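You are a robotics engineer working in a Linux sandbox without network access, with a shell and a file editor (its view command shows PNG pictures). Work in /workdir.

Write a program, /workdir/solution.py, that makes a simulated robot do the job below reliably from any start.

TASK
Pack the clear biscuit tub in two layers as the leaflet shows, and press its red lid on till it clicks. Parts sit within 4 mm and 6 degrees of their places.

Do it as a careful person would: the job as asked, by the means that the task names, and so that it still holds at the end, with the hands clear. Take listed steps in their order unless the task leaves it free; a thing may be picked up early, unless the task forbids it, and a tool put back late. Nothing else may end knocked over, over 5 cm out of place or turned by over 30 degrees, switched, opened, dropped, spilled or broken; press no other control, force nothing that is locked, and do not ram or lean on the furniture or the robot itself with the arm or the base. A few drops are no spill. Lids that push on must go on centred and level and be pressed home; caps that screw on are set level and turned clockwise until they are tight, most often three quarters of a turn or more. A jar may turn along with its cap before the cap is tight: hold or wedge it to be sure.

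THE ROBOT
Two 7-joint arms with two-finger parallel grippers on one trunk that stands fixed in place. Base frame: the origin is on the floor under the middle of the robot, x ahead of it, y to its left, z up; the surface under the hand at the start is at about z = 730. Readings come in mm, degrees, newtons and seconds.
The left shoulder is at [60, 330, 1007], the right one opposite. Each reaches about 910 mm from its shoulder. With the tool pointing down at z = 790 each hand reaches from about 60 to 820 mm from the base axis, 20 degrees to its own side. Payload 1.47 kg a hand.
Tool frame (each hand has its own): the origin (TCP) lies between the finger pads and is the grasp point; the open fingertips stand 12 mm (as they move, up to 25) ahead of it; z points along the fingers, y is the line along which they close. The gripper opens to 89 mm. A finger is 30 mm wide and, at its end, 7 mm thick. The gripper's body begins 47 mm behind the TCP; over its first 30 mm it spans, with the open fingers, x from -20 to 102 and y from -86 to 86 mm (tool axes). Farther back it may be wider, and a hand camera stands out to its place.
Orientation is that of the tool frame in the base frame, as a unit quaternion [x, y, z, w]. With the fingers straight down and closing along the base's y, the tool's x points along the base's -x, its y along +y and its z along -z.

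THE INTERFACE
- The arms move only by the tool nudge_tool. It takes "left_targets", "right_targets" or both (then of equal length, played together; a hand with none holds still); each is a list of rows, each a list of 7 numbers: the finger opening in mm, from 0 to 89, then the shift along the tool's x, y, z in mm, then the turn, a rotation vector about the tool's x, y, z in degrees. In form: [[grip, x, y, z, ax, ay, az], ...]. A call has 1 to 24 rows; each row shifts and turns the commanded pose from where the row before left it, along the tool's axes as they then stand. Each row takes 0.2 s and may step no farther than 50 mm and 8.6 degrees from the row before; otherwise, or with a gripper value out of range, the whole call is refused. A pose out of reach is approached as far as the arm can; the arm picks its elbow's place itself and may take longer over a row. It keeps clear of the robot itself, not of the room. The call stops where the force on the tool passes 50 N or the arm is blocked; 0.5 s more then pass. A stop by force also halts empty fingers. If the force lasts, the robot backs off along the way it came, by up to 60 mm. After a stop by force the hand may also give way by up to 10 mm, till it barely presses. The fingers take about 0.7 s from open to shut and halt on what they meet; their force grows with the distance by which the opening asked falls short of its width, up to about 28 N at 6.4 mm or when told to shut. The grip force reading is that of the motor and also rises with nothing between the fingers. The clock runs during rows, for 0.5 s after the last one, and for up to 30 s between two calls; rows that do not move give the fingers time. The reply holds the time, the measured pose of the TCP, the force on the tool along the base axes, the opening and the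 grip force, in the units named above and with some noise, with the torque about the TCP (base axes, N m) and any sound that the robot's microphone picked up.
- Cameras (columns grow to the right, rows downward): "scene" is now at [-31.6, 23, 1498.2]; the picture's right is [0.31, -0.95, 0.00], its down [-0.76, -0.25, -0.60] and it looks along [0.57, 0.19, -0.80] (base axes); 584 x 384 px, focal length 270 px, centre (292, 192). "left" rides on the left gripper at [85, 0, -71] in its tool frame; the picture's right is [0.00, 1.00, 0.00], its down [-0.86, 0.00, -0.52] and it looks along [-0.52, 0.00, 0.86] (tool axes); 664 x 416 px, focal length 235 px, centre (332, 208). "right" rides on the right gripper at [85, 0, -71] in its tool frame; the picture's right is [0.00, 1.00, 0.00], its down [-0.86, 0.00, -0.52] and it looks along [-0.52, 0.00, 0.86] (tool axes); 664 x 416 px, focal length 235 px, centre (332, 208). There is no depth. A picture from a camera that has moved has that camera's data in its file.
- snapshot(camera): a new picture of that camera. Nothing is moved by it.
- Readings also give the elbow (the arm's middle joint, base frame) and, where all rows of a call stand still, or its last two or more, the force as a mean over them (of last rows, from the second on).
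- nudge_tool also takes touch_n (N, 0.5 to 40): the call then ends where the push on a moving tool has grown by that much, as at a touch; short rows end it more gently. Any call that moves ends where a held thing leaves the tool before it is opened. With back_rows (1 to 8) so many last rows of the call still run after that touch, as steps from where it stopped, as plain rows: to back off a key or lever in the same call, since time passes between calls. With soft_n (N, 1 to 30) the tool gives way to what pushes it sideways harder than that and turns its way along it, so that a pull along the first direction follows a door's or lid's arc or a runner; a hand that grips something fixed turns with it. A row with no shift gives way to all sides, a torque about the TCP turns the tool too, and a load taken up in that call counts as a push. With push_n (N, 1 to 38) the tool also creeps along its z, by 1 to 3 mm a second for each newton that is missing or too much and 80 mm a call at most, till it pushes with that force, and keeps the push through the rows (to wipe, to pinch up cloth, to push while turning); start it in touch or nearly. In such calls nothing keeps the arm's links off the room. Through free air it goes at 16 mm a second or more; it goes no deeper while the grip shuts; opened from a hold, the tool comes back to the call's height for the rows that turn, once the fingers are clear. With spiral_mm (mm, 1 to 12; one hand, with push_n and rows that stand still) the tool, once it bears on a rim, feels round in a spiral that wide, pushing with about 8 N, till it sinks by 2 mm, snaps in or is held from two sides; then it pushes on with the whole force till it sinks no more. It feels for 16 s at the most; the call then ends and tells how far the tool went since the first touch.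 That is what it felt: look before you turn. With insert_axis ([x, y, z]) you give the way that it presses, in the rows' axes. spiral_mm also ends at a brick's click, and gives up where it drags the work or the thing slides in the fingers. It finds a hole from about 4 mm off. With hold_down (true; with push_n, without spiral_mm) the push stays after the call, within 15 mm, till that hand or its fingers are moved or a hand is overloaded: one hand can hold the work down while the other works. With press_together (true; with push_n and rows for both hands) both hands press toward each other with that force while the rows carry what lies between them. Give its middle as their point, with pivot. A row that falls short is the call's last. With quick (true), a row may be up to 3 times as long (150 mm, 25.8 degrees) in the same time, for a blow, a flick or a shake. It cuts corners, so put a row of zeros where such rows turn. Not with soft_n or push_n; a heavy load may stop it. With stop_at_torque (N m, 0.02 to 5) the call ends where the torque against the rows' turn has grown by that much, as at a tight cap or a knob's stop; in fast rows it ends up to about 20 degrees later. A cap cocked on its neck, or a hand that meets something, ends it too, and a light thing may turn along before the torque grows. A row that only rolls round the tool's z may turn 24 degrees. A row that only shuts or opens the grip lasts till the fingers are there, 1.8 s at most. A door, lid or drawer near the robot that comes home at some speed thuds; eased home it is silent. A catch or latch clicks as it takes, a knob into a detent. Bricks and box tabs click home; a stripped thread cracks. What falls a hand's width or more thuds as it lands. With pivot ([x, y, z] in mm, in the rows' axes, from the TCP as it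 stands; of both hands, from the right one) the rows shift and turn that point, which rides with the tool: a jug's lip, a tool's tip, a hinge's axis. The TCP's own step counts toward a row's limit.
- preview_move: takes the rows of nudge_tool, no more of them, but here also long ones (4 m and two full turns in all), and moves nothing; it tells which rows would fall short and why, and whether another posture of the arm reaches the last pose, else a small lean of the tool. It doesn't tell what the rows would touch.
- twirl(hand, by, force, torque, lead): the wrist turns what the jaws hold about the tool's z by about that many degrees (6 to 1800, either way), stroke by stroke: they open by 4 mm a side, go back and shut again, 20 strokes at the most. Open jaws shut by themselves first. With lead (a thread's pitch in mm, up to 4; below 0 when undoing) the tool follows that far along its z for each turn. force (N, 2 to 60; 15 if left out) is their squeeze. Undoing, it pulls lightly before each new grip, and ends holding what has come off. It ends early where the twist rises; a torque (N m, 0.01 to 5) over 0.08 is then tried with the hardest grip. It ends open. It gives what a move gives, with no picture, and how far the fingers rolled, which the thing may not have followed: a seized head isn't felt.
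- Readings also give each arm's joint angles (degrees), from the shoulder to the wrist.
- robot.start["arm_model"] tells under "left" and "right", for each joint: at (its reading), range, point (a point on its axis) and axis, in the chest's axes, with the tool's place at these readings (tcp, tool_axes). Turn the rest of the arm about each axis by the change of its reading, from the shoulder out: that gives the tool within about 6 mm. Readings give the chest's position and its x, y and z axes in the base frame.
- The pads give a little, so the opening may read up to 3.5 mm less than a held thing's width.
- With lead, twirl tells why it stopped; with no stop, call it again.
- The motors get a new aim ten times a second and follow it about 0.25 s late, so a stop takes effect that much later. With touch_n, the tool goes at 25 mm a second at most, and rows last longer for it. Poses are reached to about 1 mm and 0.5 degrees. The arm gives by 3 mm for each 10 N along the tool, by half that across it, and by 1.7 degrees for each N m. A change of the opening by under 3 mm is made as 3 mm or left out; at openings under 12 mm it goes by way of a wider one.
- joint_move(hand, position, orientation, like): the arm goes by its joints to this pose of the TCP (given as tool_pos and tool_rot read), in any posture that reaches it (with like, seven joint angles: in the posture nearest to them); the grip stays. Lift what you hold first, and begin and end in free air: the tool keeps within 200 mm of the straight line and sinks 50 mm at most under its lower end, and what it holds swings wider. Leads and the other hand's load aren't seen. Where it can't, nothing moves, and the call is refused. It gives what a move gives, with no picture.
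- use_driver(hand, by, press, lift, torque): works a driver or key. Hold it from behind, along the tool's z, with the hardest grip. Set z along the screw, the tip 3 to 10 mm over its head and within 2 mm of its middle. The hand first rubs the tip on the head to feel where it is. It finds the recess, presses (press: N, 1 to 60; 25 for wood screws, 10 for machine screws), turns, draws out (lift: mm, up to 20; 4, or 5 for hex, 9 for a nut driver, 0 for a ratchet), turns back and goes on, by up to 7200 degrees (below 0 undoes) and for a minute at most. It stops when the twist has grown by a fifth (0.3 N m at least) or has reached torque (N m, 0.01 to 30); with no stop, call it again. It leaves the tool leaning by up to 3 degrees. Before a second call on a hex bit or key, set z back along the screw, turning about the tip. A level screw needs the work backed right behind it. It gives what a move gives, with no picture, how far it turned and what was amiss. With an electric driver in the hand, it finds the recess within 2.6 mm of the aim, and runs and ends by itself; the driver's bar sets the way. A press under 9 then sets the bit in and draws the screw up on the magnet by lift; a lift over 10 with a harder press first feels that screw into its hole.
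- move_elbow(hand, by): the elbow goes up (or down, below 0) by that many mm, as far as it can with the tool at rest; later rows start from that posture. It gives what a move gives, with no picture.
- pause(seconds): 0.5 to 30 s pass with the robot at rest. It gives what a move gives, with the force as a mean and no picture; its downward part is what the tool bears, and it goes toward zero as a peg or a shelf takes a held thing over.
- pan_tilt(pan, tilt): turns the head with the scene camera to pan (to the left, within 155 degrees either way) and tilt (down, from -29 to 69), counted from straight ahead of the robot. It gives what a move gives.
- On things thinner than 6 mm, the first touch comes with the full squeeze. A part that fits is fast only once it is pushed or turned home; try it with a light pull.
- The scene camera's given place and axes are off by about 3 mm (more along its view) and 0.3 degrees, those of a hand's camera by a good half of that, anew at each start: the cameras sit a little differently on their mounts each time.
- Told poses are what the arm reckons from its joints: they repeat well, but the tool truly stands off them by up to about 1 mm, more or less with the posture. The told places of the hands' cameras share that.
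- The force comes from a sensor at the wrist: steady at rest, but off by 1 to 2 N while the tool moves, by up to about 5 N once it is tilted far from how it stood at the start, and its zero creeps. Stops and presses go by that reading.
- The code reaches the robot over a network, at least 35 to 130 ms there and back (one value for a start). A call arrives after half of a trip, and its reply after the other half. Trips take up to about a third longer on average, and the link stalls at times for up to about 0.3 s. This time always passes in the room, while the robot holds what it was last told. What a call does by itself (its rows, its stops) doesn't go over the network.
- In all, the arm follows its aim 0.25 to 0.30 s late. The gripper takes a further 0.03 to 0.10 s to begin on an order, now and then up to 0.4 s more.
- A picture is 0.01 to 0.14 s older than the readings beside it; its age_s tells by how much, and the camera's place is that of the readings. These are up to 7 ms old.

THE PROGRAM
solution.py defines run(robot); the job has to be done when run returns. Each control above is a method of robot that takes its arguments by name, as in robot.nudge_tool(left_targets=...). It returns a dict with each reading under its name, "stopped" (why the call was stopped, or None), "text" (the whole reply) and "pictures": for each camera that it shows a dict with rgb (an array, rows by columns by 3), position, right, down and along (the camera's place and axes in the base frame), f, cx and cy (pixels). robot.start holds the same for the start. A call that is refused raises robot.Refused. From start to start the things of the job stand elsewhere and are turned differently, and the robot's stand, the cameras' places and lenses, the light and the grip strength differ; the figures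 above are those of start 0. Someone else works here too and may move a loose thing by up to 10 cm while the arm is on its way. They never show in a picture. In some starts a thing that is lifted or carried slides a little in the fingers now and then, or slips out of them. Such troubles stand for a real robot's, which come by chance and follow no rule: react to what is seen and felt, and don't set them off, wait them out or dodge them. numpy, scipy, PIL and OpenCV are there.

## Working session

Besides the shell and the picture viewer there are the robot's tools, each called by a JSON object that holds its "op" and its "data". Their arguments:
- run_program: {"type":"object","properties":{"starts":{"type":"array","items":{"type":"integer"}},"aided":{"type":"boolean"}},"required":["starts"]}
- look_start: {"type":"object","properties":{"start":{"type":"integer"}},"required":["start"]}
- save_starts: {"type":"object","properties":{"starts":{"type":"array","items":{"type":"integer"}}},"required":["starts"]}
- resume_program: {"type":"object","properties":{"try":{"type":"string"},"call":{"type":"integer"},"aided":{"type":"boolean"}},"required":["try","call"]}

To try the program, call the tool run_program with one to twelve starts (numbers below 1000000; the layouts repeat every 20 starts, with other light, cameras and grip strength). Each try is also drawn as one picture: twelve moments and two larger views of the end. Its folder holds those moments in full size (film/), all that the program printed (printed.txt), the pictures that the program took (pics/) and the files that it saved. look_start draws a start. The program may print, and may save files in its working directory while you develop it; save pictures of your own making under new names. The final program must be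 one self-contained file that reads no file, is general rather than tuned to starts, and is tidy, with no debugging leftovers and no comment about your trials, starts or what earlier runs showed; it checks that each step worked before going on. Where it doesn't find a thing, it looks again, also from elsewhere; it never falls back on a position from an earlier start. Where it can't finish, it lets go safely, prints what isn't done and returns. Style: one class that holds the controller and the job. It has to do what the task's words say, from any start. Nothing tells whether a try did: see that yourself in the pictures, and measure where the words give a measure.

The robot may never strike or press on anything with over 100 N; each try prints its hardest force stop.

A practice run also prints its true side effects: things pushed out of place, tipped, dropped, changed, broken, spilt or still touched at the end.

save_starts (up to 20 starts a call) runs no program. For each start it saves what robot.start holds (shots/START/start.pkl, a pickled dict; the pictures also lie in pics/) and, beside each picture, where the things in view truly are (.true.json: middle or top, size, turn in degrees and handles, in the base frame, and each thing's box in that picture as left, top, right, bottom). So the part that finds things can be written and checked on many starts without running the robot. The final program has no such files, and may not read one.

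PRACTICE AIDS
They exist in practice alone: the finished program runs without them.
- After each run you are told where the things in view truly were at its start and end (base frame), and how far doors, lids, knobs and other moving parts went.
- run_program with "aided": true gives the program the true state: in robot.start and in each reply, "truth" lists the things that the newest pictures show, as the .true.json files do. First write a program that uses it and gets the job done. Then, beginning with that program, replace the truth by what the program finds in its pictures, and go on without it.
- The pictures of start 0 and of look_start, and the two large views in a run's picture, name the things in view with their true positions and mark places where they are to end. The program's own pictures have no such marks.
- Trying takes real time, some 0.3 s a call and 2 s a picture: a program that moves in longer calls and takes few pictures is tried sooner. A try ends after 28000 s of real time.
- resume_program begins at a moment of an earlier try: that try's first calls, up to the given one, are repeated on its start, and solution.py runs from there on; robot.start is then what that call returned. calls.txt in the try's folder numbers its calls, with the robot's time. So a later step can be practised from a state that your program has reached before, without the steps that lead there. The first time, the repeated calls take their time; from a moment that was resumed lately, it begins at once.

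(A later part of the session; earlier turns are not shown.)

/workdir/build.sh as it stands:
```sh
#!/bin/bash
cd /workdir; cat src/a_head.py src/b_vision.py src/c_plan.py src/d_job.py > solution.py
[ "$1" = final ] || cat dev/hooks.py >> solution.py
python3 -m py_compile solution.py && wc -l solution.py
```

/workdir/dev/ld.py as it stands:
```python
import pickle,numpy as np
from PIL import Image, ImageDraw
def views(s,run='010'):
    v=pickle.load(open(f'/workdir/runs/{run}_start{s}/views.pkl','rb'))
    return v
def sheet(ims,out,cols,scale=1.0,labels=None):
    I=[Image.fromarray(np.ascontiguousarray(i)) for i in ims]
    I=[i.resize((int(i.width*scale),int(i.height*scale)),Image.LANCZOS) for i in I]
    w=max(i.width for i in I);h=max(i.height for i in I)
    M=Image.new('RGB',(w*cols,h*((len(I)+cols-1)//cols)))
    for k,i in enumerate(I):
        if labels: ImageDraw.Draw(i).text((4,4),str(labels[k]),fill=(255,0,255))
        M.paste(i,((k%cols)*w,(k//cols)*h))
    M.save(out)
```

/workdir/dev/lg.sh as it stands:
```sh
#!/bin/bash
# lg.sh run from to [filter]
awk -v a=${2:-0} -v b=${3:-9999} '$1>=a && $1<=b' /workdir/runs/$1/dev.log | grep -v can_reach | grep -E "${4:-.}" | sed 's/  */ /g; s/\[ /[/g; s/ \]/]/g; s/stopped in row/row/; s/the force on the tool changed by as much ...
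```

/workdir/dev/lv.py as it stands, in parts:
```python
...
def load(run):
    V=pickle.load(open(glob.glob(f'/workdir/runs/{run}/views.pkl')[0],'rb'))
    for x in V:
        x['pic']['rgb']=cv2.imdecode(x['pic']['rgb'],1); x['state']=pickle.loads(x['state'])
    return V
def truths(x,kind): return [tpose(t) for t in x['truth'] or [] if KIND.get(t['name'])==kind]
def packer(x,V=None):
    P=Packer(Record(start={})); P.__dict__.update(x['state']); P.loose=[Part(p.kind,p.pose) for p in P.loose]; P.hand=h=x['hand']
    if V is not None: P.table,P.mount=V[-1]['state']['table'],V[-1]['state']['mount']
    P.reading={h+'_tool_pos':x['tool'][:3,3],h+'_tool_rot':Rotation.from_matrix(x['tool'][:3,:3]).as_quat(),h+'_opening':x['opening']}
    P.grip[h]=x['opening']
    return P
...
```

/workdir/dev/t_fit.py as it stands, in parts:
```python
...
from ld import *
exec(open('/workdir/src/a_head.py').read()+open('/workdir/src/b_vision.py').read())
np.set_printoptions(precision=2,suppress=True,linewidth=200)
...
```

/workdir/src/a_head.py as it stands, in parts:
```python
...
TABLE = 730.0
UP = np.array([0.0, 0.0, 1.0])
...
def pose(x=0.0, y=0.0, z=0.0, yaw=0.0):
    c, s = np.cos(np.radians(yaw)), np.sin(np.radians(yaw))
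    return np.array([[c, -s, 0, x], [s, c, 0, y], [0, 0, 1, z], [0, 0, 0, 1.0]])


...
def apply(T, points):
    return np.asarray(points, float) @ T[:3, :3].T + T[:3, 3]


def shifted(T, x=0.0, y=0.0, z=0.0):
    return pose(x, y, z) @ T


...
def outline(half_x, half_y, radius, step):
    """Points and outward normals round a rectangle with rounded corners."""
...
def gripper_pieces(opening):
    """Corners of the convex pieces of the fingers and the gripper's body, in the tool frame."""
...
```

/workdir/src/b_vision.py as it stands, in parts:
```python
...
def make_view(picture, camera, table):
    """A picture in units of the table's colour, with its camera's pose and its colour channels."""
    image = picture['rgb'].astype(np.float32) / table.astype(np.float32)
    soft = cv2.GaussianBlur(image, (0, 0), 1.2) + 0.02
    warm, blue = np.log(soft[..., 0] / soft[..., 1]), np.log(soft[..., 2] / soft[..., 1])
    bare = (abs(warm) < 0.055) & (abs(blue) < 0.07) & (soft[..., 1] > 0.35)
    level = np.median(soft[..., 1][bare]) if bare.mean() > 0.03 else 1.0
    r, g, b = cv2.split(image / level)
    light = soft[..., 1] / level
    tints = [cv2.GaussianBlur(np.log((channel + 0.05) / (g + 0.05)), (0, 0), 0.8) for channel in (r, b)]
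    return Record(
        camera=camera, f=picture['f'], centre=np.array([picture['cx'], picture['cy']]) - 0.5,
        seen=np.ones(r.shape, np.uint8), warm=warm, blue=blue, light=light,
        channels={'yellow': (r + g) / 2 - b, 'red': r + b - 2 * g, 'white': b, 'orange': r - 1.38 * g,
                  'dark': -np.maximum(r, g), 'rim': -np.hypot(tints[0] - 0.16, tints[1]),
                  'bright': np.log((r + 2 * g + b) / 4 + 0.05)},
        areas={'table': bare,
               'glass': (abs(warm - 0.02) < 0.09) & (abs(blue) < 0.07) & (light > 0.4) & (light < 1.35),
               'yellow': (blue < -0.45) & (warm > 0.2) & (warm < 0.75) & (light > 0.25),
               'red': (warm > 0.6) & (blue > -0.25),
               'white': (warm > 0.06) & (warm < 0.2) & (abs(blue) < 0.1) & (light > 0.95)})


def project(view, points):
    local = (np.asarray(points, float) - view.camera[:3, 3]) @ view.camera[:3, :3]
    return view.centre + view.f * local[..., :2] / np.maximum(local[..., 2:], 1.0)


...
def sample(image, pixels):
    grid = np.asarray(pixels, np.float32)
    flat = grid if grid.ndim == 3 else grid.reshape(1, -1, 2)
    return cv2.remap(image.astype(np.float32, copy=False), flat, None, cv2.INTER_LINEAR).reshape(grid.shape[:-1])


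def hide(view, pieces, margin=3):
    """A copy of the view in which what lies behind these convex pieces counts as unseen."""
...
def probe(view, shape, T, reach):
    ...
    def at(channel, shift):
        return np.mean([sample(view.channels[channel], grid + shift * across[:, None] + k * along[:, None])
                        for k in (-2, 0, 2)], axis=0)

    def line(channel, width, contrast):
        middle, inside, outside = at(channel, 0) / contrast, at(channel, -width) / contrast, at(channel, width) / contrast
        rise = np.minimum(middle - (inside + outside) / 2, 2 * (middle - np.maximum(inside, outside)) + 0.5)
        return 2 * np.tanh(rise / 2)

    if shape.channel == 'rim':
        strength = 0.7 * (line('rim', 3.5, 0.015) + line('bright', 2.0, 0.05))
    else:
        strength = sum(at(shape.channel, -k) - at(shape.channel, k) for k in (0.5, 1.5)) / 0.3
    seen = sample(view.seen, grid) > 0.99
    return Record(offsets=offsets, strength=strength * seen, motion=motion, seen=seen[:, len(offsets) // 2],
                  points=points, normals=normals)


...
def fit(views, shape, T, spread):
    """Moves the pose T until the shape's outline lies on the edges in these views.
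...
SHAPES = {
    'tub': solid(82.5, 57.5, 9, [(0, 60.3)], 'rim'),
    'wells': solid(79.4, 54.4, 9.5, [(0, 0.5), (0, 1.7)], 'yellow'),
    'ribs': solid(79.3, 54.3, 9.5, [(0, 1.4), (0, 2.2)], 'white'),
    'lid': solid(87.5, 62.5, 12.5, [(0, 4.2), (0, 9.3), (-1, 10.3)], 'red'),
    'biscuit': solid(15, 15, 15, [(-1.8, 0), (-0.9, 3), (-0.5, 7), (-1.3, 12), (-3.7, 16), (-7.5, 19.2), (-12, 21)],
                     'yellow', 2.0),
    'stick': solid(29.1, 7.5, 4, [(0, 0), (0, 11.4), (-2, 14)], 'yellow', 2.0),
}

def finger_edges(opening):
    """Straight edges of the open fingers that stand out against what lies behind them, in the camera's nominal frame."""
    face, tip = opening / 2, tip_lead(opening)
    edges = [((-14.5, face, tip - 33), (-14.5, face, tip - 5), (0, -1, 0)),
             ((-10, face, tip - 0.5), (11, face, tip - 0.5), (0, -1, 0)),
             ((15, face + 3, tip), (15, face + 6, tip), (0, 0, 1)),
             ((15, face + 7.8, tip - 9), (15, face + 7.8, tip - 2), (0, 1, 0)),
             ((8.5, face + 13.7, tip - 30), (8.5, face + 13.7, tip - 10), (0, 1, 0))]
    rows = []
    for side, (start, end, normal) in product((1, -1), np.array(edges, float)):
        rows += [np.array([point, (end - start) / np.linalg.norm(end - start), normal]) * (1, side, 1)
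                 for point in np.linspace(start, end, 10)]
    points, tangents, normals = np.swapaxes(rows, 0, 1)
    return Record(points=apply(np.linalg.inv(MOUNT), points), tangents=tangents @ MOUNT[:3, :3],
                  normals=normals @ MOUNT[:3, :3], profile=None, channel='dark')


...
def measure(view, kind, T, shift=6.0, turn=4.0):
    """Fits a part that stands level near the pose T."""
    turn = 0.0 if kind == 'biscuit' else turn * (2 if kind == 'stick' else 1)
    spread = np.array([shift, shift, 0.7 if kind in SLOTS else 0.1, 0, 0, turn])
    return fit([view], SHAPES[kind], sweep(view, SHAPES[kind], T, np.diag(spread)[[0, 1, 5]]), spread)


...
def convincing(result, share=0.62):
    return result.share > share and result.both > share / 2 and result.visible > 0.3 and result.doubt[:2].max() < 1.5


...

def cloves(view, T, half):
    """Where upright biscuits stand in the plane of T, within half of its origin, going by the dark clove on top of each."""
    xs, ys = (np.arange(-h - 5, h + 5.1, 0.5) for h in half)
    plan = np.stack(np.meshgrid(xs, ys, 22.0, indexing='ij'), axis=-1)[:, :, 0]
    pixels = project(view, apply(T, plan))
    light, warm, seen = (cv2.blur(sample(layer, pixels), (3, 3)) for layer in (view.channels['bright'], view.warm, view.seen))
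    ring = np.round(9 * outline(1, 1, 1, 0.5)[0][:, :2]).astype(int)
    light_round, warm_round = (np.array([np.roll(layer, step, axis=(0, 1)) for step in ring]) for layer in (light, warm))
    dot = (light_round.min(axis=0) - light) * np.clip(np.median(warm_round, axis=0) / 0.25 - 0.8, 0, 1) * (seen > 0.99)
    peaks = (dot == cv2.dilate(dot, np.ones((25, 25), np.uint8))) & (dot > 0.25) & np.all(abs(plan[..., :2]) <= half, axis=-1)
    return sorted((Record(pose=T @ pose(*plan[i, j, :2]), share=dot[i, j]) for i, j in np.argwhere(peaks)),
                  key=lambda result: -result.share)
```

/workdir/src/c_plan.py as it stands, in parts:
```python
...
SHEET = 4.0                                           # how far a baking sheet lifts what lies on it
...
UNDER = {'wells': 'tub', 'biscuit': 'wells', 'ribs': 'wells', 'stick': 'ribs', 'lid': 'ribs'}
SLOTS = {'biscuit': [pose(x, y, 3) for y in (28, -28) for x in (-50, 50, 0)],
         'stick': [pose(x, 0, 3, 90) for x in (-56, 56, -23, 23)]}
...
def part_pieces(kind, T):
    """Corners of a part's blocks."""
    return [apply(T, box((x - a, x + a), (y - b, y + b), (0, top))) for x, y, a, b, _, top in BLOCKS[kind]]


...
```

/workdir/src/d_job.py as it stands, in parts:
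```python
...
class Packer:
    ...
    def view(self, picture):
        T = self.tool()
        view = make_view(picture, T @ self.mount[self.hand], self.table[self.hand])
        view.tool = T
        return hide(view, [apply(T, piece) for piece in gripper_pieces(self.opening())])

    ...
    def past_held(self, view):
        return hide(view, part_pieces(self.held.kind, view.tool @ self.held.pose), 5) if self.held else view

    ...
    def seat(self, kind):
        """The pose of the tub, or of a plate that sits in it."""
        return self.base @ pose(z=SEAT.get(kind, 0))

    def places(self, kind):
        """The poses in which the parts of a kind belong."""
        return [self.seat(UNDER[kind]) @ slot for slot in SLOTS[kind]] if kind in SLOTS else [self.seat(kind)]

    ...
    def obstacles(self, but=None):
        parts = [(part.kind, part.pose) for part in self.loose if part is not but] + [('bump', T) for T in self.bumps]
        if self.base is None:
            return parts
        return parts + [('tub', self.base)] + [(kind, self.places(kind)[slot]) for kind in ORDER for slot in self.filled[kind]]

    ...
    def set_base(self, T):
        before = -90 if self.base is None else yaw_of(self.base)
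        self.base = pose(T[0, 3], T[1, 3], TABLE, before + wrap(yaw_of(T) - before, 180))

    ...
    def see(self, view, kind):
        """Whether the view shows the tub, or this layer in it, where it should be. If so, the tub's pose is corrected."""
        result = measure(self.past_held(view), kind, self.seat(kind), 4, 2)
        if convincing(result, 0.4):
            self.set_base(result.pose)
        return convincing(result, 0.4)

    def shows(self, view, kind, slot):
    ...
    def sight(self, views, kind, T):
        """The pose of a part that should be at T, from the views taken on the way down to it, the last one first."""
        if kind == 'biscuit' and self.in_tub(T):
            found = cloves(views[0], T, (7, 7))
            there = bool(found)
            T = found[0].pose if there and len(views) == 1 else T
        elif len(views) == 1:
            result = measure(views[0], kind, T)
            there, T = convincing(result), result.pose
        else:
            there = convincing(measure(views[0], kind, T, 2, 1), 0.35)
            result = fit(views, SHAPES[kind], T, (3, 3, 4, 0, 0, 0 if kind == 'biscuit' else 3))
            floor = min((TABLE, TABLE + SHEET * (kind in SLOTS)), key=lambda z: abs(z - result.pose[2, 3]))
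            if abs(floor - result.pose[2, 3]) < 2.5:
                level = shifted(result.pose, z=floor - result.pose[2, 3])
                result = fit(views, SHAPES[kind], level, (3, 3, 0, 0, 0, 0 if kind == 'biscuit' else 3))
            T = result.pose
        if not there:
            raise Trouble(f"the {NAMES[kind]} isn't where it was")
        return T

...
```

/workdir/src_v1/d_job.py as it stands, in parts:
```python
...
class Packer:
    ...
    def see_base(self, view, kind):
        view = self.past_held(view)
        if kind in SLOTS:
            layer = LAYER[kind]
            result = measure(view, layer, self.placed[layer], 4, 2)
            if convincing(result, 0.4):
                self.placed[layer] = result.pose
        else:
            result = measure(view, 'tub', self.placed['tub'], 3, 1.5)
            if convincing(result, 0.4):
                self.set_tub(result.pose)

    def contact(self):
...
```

View /tmp/m.png

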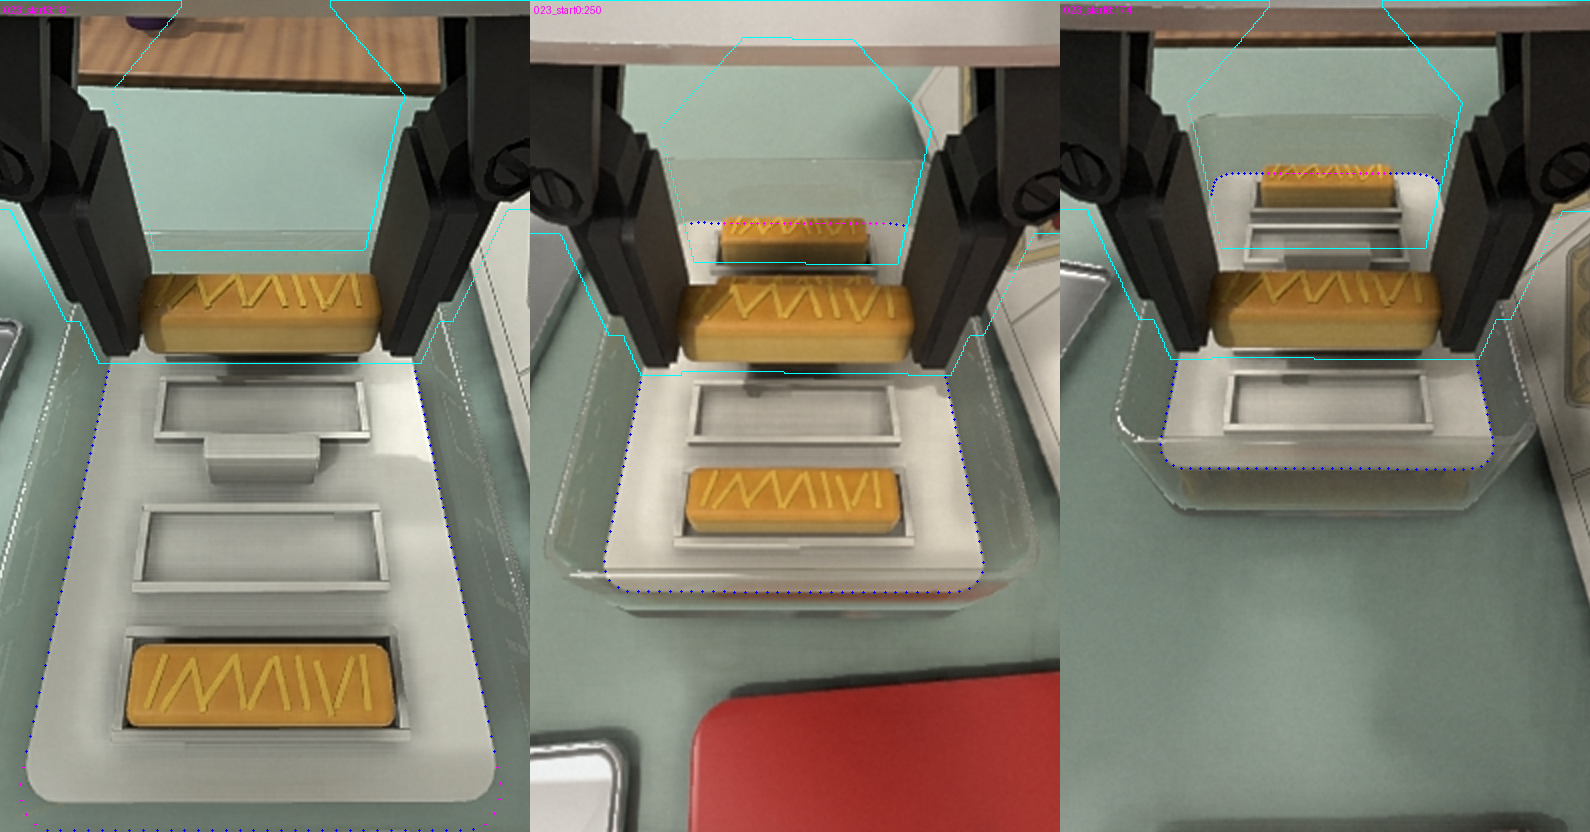

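```bash
cd /workdir && python3 - <<'E'
s=open('src/b_vision.py').read()
def rep(a,b):
    global s
    assert s.count(a)==1,a
    s=s.replace(a,b)
rep("seen=np.ones(r.shape, np.uint8), warm=warm","seen=np.pad(np.ones(np.array(r.shape) - 10, np.uint8), 5), warm=warm")
rep("""        strength = 0.7 * (line('rim', 3.5, 0.015) + line('bright', 2.0, 0.05))
""","""        strength = 0.7 * (line('rim', 3.5, 0.015) + line('bright', 2.0, 0.05))
    elif shape.channel == 'ridge':
        strength = (at('bright', 0) - np.maximum(at('bright', -2.2), at('bright', 2.2))) / 0.06
""")
rep("""def finger_edges(opening):""","""def frame_tops():
    \"\"\"The middle lines of the ribs that frame the sticks' places on the ribbed insert.\"\"\"
    points, normals = outline(11, 33.3, 0, 4.0)
    straight = abs(normals).max(axis=1) == 1
    return Record(points=np.concatenate([points[straight] + (x, 0, 5.9) for x in (-56, -23, 23, 56)]),
                  normals=np.tile(normals[straight], (4, 1)), profile=None, channel='ridge')


def finger_edges(opening):""")
rep(" 'orange': r - 1.38 * g,","")
open('src/b_vision.py','w').write(s)
E
cat > dev/t_bias.py <<'E'
exec(open('/workdir/dev/lv.py').read().split("if __name__")[0])
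from multiprocessing import Pool
FR=frame_tops()
def near(x,kind,T): return min(truths(x,kind),key=lambda t:np.linalg.norm((t-T)[:3,3]))
def one(run):
    run=run.split('/')[-1]; V=load(run); out=[]
    for i,x in enumerate(V):
        P=packer(x); c=x['tool'][:3,0]*(1,1,0); c/=np.linalg.norm(c); s=np.cross(UP,c)
        if x['where'][2]=='take' and V[i-1]['where'][2]=='take' and i+1<len(V) and V[i+1]['state']['held'] is not None:
            kind=V[i+1]['state']['held'].kind
            if kind in SLOTS:
                Tr=min(truths(x,kind),key=lambda t:np.linalg.norm((t-x['tool'])[:2,3]))
                vs=[P.view(x['pic']),packer(V[i-1]).view(V[i-1]['pic'])]
                r=fit(vs,SHAPES[kind],Tr,(3,3,0,0,0,0 if kind=='biscuit' else 3)); d=(r.pose-Tr)[:3,3]
                r2=fit(vs,SHAPES[kind],Tr,(3,3,4,0,0,0 if kind=='biscuit' else 3))
                out.append((kind+' pick',d@c,d@s,(r2.pose-Tr)[2,3]))
        if x['where'][2]=='aim' and P.held.kind in SLOTS:
            L=UNDER[P.held.kind]; v=P.past_held(P.view(x['pic'])); Tr=near(x,L,P.seat(L))
            T0=P.seat(L).copy(); T0[:2,3]=Tr[:2,3]
            r=measure(v,L,T0,4,2); d=(r.pose-Tr)[:3,3]; out.append((L+' outline',d@c,d@s,r.share))
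            if L=='ribs':
                v=hide(v,[part_pieces('ribs',r.pose)[1]]+[part_pieces('stick',P.places('stick')[k])[0] for k in P.filled['stick']],4)
                f=fit([v],FR,r.pose,(2,2,0,0,0,1)); d=(f.pose-Tr)[:3,3]; out.append(('ribs frames',d@c,d@s,f.share))
    return out
R=sum(Pool(8).map(one,sorted(sum((glob.glob('/workdir/runs/'+a) for a in sys.argv[1:]),[]))),[])
for k in sorted({r[0] for r in R}):
    a=np.array([r[1:] for r in R if r[0]==k]); print('%-14s n %d toward-camera,side,extra mean'%(k,len(a)),a.mean(0),'sd',a.std(0),'min',a.min(0),'max',a.max(0))
E
nproc; python3 dev/t_bias.py '022_*' '023_*'
```

```text
2
biscuit pick   n 84 toward-camera,side,extra mean [-0.21  0.09  0.15] sd [0.65 0.44 0.77] min [-1.72 -1.35 -2.11] max [1.59 0.86 1.9 ]
ribs frames    n 58 toward-camera,side,extra mean [-0.08 -0.19  0.87] sd [0.65 0.48 0.09] min [-1.45 -1.2   0.65] max [1.44 0.61 1.  ]
ribs outline   n 58 toward-camera,side,extra mean [ 0.18 -0.05  0.9 ] sd [0.66 0.46 0.1 ] min [-1.48 -1.06  0.74] max [2.07 0.75 1.  ]
stick pick     n 57 toward-camera,side,extra mean [-0.53 -0.06  0.52] sd [0.47 0.44 0.54] min [-1.86 -0.97 -0.81] max [0.38 0.88 1.62]
wells outline  n 84 toward-camera,side,extra mean [-0.24 -0.05  0.82] sd [0.54 0.57 0.13] min [-1.88 -1.55  0.56] max [1.21 1.72 0.95]
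```

```bash
cd /workdir && python3 - <<'E'
s=open('src/b_vision.py').read()
def rep(a,b):
    global s
    assert s.count(a)==1,a
    s=s.replace(a,b)
rep("[(0, 0), (0, 11.4), (-2, 14)]","[(0, 0.3), (0, 12.2), (-2, 14.8)]")
rep("""def finger_edges(opening):""","""FRAMES = frame_tops()


def finger_edges(opening):""")
open('src/b_vision.py','w').write(s)
s=open('src/d_job.py').read()
rep("""        result = measure(self.past_held(view), kind, self.seat(kind), 4, 2)
        if convincing(result, 0.4):
            self.set_base(result.pose)
        return convincing(result, 0.4)
""","""        view = self.past_held(view)
        result = measure(view, kind, self.seat(kind), 4, 2)
        if not convincing(result, 0.4):
            return False
        if kind == 'ribs':
            sticks = [part_pieces(*part)[0] for part in self.obstacles() if part[0] == 'stick']
            view = hide(view, sticks + part_pieces(kind, result.pose)[1:], 4)
            result = fit([view], FRAMES, result.pose, (1, 1, 0, 0, 0, 0.5))
        self.set_base(result.pose)
        return True
""")
open('src/d_job.py','w').write(s)
E
python3 dev/t_bias.py '022_*' '023_*' | grep stick
```

```text
stick pick     n 57 toward-camera,side,extra mean [-0.08 -0.09 -0.55] sd [0.44 0.44 0.53] min [-1.31 -1.05 -1.96] max [0.74 0.72 0.59]
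```

```bash
cd /workdir && sed -i 's/\[(0, 0.3), (0, 12.2), (-2, 14.8)\]/[(0, 0.1), (0, 11.9), (-2, 14.5)]/' src/b_vision.py && python3 - <<'E'
s=open('/workdir/src/b_vision.py').read()
s=s.replace('''def cloves(view''','''def table_share(view, kind, T):
    """How much of the ground round a biscuit or stick is bare table."""
    shape = SHAPES[kind]
    pixels = project(view, apply(T, np.concatenate([shape.points + gap * shape.normals for gap in (3, 6)])))
    ground = sample(view.seen, pixels) * (1 - sample(view.areas['yellow'], pixels))
    return ground @ sample(view.areas['table'], pixels) / max(ground.sum(), 1)


def cloves(view''')
open('/workdir/src/b_vision.py','w').write(s)
E
cat > dev/t_floor.py <<'E'
exec(open('/workdir/dev/lv.py').read().split("if __name__")[0])
from multiprocessing import Pool
def one(run):
    run=run.split('/')[-1]; V=load(run); out=[]
    for i,x in enumerate(V):
        if x['where'][2]=='take' and V[i-1]['where'][2]=='take' and i+1<len(V) and V[i+1]['state']['held'] is not None:
            kind=V[i+1]['state']['held'].kind
            if kind in SLOTS:
                Tr=min(truths(x,kind),key=lambda t:np.linalg.norm((t-x['tool'])[:2,3])); y=V[i-1]
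                v=make_view(y['pic'],y['tool']@y['state']['mount'][y['hand']],y['state']['table'][y['hand']]); v=hide(v,[apply(y['tool'],p) for p in gripper_pieces(y['opening'])])
                out.append((Tr[2,3],table_share(v,kind,Tr),run,y['call']))
    return out
R=sum(Pool(2).map(one,sorted(sum((glob.glob('/workdir/runs/'+a) for a in sys.argv[1:]),[]))),[])
print('sheet',np.sort([r[1] for r in R if r[0]==734])[-12:]); print([(r[0],round(float(r[1]),2),r[2]) for r in R if r[0]!=734])
E
python3 dev/t_floor.py '021_*' '022_*' '023_*'; grep -h see_held runs/02[23]_*/dev.log | awk '{print $3,$4,$5,$6}' | tr -d '[]' | awk '{printf "%.0f,%.0f,%.0f\n",$1,$2,$3}' | sed 's/-0/0/g' | sort | uniq -c | sort -k1,1nr | awk '{printf "%s:%s  ",$2,$1}'
```

```text
sheet [0. 0. 0. 0. 0. 0. 0. 0. 0. 0. 0. 0.]
[]
0,0,28:23  0,0,34:19  0,0,27:15  1,0,30:14  0,0,35:13  0,0,30:8  1,0,34:8  1,1,30:6  -1,0,28:5  -1,1,30:5  1,-1,30:5  -1,-1,30:4  -1,0,27:4  -2,0,28:4  0,0,29:4  0,0,31:4  1,0,33:4  11,0,37:4  12,0,37:4  -2,0,30:3  0,0,36:3  0,2,30:3  1,0,31:3  12,0,38:3  14,0,41:3  2,-1,30:3  5,0,35:3  -2,-1,31:2  -2,0,36:2  0,0,42:2  0,1,34:2  1,-1,31:2  1,0,35:2  1,1,29:2  2,0,36:2  2,1,30:2  3,0,30:2  3,0,35:2  4,0,36:2  4,0,41:2  5,0,36:2  6,0,36:2  7,0,37:2  -1,-1,31:1  -1,0,26:1  -1,0,29:1  -2,0,29:1  -2,1,30:1  -2,1,31:1  -2,1,32:1  -2,1,33:1  0,-1,34:1  0,-2,30:1  0,-2,31:1  0,2,29:1  0,2,31:1  1,-1,29:1  1,0,36:1  1,1,28:1  1,1,31:1  1,1,34:1  13,0,37:1  2,-1,29:1  2,-1,34:1  2,0,34:1  2,1,29:1  2,1,31:1  3,0,31:1  8,0,37:1  8,1,37:1  9,0,37:1  
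```

```bash
cd /workdir && for r in 023_start12 023_start0; do dev/lg.sh $r 45 80 '==|fit biscuit|TROUBLE|locate|search|lower' | head -14; echo; done; grep -l "isn't where" runs/0[12]*/dev.log | tr '\n' ' '
```

```text
47 choose_plan == biscuit [565.4 -29. 733.9] left w28 take [25. -15. 0.] put [149.2 -15. 0.] cost 10.1 q [-17 55 47 75 -63 64 -93]
49 fit biscuit 1 [565. -30.1 733.8] y0.0 t0.0 sh 1.00/1.00 vis 1.00 dbt 0.29 ERR [-1. -1.1 -0.2] tilt 0
51 fit biscuit 1 [564. -30.6 733.8] y0.0 t0.0 sh 0.00/0.00 vis 1.00 dbt 2.00 ERR [-29. 11.4 -0.2] tilt 0
51 fit biscuit 2 [565.4 -30. 732.5] y0.0 t0.0 sh 0.50/0.50 vis 1.00 dbt 0.50 ERR [-27.6 12. -1.5] tilt 0
51 fit biscuit 2 [565. -30.2 734.] y0.0 t0.0 sh 0.50/0.50 vis 1.00 dbt 0.22 ERR [-28. 11.8 -0.] tilt 0
51 TROUBLE the pineapple biscuit isn't where it was
56 locate biscuit 5 [(593, -43, 734, 1.0), (567, -89, 734, 1.0), (569, -148, 734, 1.0), (628, -146, 734, 0.98), (626, -87, 734, 0.84)]
56 search ('biscuit', 0, [array([567.3, -89.1, 733.8]), array([569.3, -147.9, 733.8]), array([628.3, -146.2, 733.8]), array([625.8, -86.7, 733.9]), array([592.9, -42.7, 733.8])])
57 choose_plan == biscuit [592.9 -42.7 733.8] left w28 take [50. -15. -0.] put [148.7 -15. 0.] cost 10.1 q [-7 54 67 79 -49 79 -119]
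59 fit biscuit 1 [592.5 -42.5 733.7] y0.0 t0.0 sh 1.00/1.00 vis 1.00 dbt 0.26 ERR [-0.5 -0.5 -0.3] tilt 0
61 fit biscuit 1 [592.5 -42.8 733.9] y0.0 t0.0 sh 0.92/0.90 vis 1.00 dbt 0.25 ERR [-0.5 -0.8 -0.1] tilt 0
61 fit biscuit 2 [592.5 -42.7 733.7] y0.0 t0.0 sh 0.96/0.95 vis 1.00 dbt 0.30 ERR [-0.5 -0.7 -0.3] tilt 0
61 fit biscuit 2 [592.4 -42.8 734.] y0.0 t0.0 sh 0.96/0.95 vis 1.00 dbt 0.13 ERR [-0.6 -0.8 -0.] tilt 0
63 lower h -0.6 xy [-0.2 0.4] F [0.0, -0.1, 0.4] M [0.02, -0.02, 0.01]

45 choose_plan == biscuit [547.1 -120. 733.9] left w28 take [0. 0. -11.] put [-9.4 -0. -11.] cost 9.2 q [-15 51 53 85 -55 68 -104]
47 fit biscuit 1 [546.3 -120.5 733.9] y0.0 t0.0 sh 1.00/1.00 vis 1.00 dbt 0.36 ERR [0.3 -0.5 -0.1] tilt 0
49 fit biscuit 1 [546.3 -120.5 733.9] y0.0 t0.0 sh 0.00/0.00 vis 1.00 dbt 2.00 ERR [22.3 -31.5 -0.1] tilt 0
49 fit biscuit 2 [546.4 -120.5 733.7] y0.0 t0.0 sh 0.50/0.50 vis 1.00 dbt 0.67 ERR [22.4 -31.5 -0.3] tilt 0
49 fit biscuit 2 [546.3 -120.5 734.] y0.0 t0.0 sh 0.50/0.50 vis 1.00 dbt 0.19 ERR [22.3 -31.5 -0.] tilt 0
49 TROUBLE the pineapple biscuit isn't where it was
54 locate biscuit 5 [(547, -179, 734, 1.0), (524, -89, 734, 1.0), (487, -61, 734, 1.0), (488, -179, 734, 1.0), (487, -120, 734, 1.0)]
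54 search ('biscuit', 0, [array([486.9, -61.1, 734.]), array([487.3, -120.3, 734.]), array([487.6, -179.3, 733.9]), array([546.6, -179.1, 733.8]), array([524. , -89.2, 733.9])])
55 choose_plan == biscuit [524. -89.2 733.9] left w28 take [0. 0. -11.] put [-9.6 -0. -11.] cost 9.2 q [10 57 61 65 -48 82 -116]
57 fit biscuit 1 [524.3 -89.8 733.9] y0.0 t0.0 sh 0.98/0.97 vis 1.00 dbt 0.37 ERR [0.3 -0.8 -0.1] tilt 0
59 fit biscuit 1 [524.2 -89.7 734.2] y0.0 t0.0 sh 0.87/0.85 vis 1.00 dbt 0.47 ERR [0.2 -0.7 0.2] tilt 0
59 fit biscuit 2 [524. -89.7 734.4] y0.0 t0.0 sh 0.92/0.91 vis 1.00 dbt 0.40 ERR [0. -0.7 0.4] tilt 0
59 fit biscuit 2 [524.3 -89.8 734.] y-0.0 t0.0 sh 0.92/0.91 vis 1.00 dbt 0.14 ERR [0.3 -0.8 0.] tilt 0
62 lower h 0.5 xy [0.5 0.2] F [0.1, -0.1, 0.0] M [0.03, 0.02, 0.01]

runs/021_start11/dev.log runs/021_start5/dev.log runs/021_start6/dev.log runs/021_start7/dev.log runs/022_start11/dev.log runs/023_start0/dev.log runs/023_start12/dev.log 
```

```bash
cd /workdir && python3 - <<'E'
s=open('src/d_job.py').read()
def rep(a,b):
    global s
    assert s.count(a)==1,a
    s=s.replace(a,b)
rep("""            result = fit(views, SHAPES[kind], T, (3, 3, 4, 0, 0, 0 if kind == 'biscuit' else 3))
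            floor = min((TABLE, TABLE + SHEET * (kind in SLOTS)), key=lambda z: abs(z - result.pose[2, 3]))
            if abs(floor - result.pose[2, 3]) < 2.5:
                level = shifted(result.pose, z=floor - result.pose[2, 3])
                result = fit(views, SHAPES[kind], level, (3, 3, 0, 0, 0, 0 if kind == 'biscuit' else 3))
            T = result.pose
""","""            turn = 0 if kind == 'biscuit' else 3
            T = fit(views, SHAPES[kind], T, (3, 3, 4, 0, 0, turn)).pose
            floor = TABLE + SHEET * (kind in SLOTS and table_share(views[1], kind, T) < 0.5)
            if abs(floor - T[2, 3]) < 3.5:
                T = fit(views, SHAPES[kind], shifted(T, z=floor - T[2, 3]), (3, 3, 0, 0, 0, turn)).pose
""")
open('src/d_job.py','w').write(s)
E
./build.sh
```

```text
1338 solution.py
```

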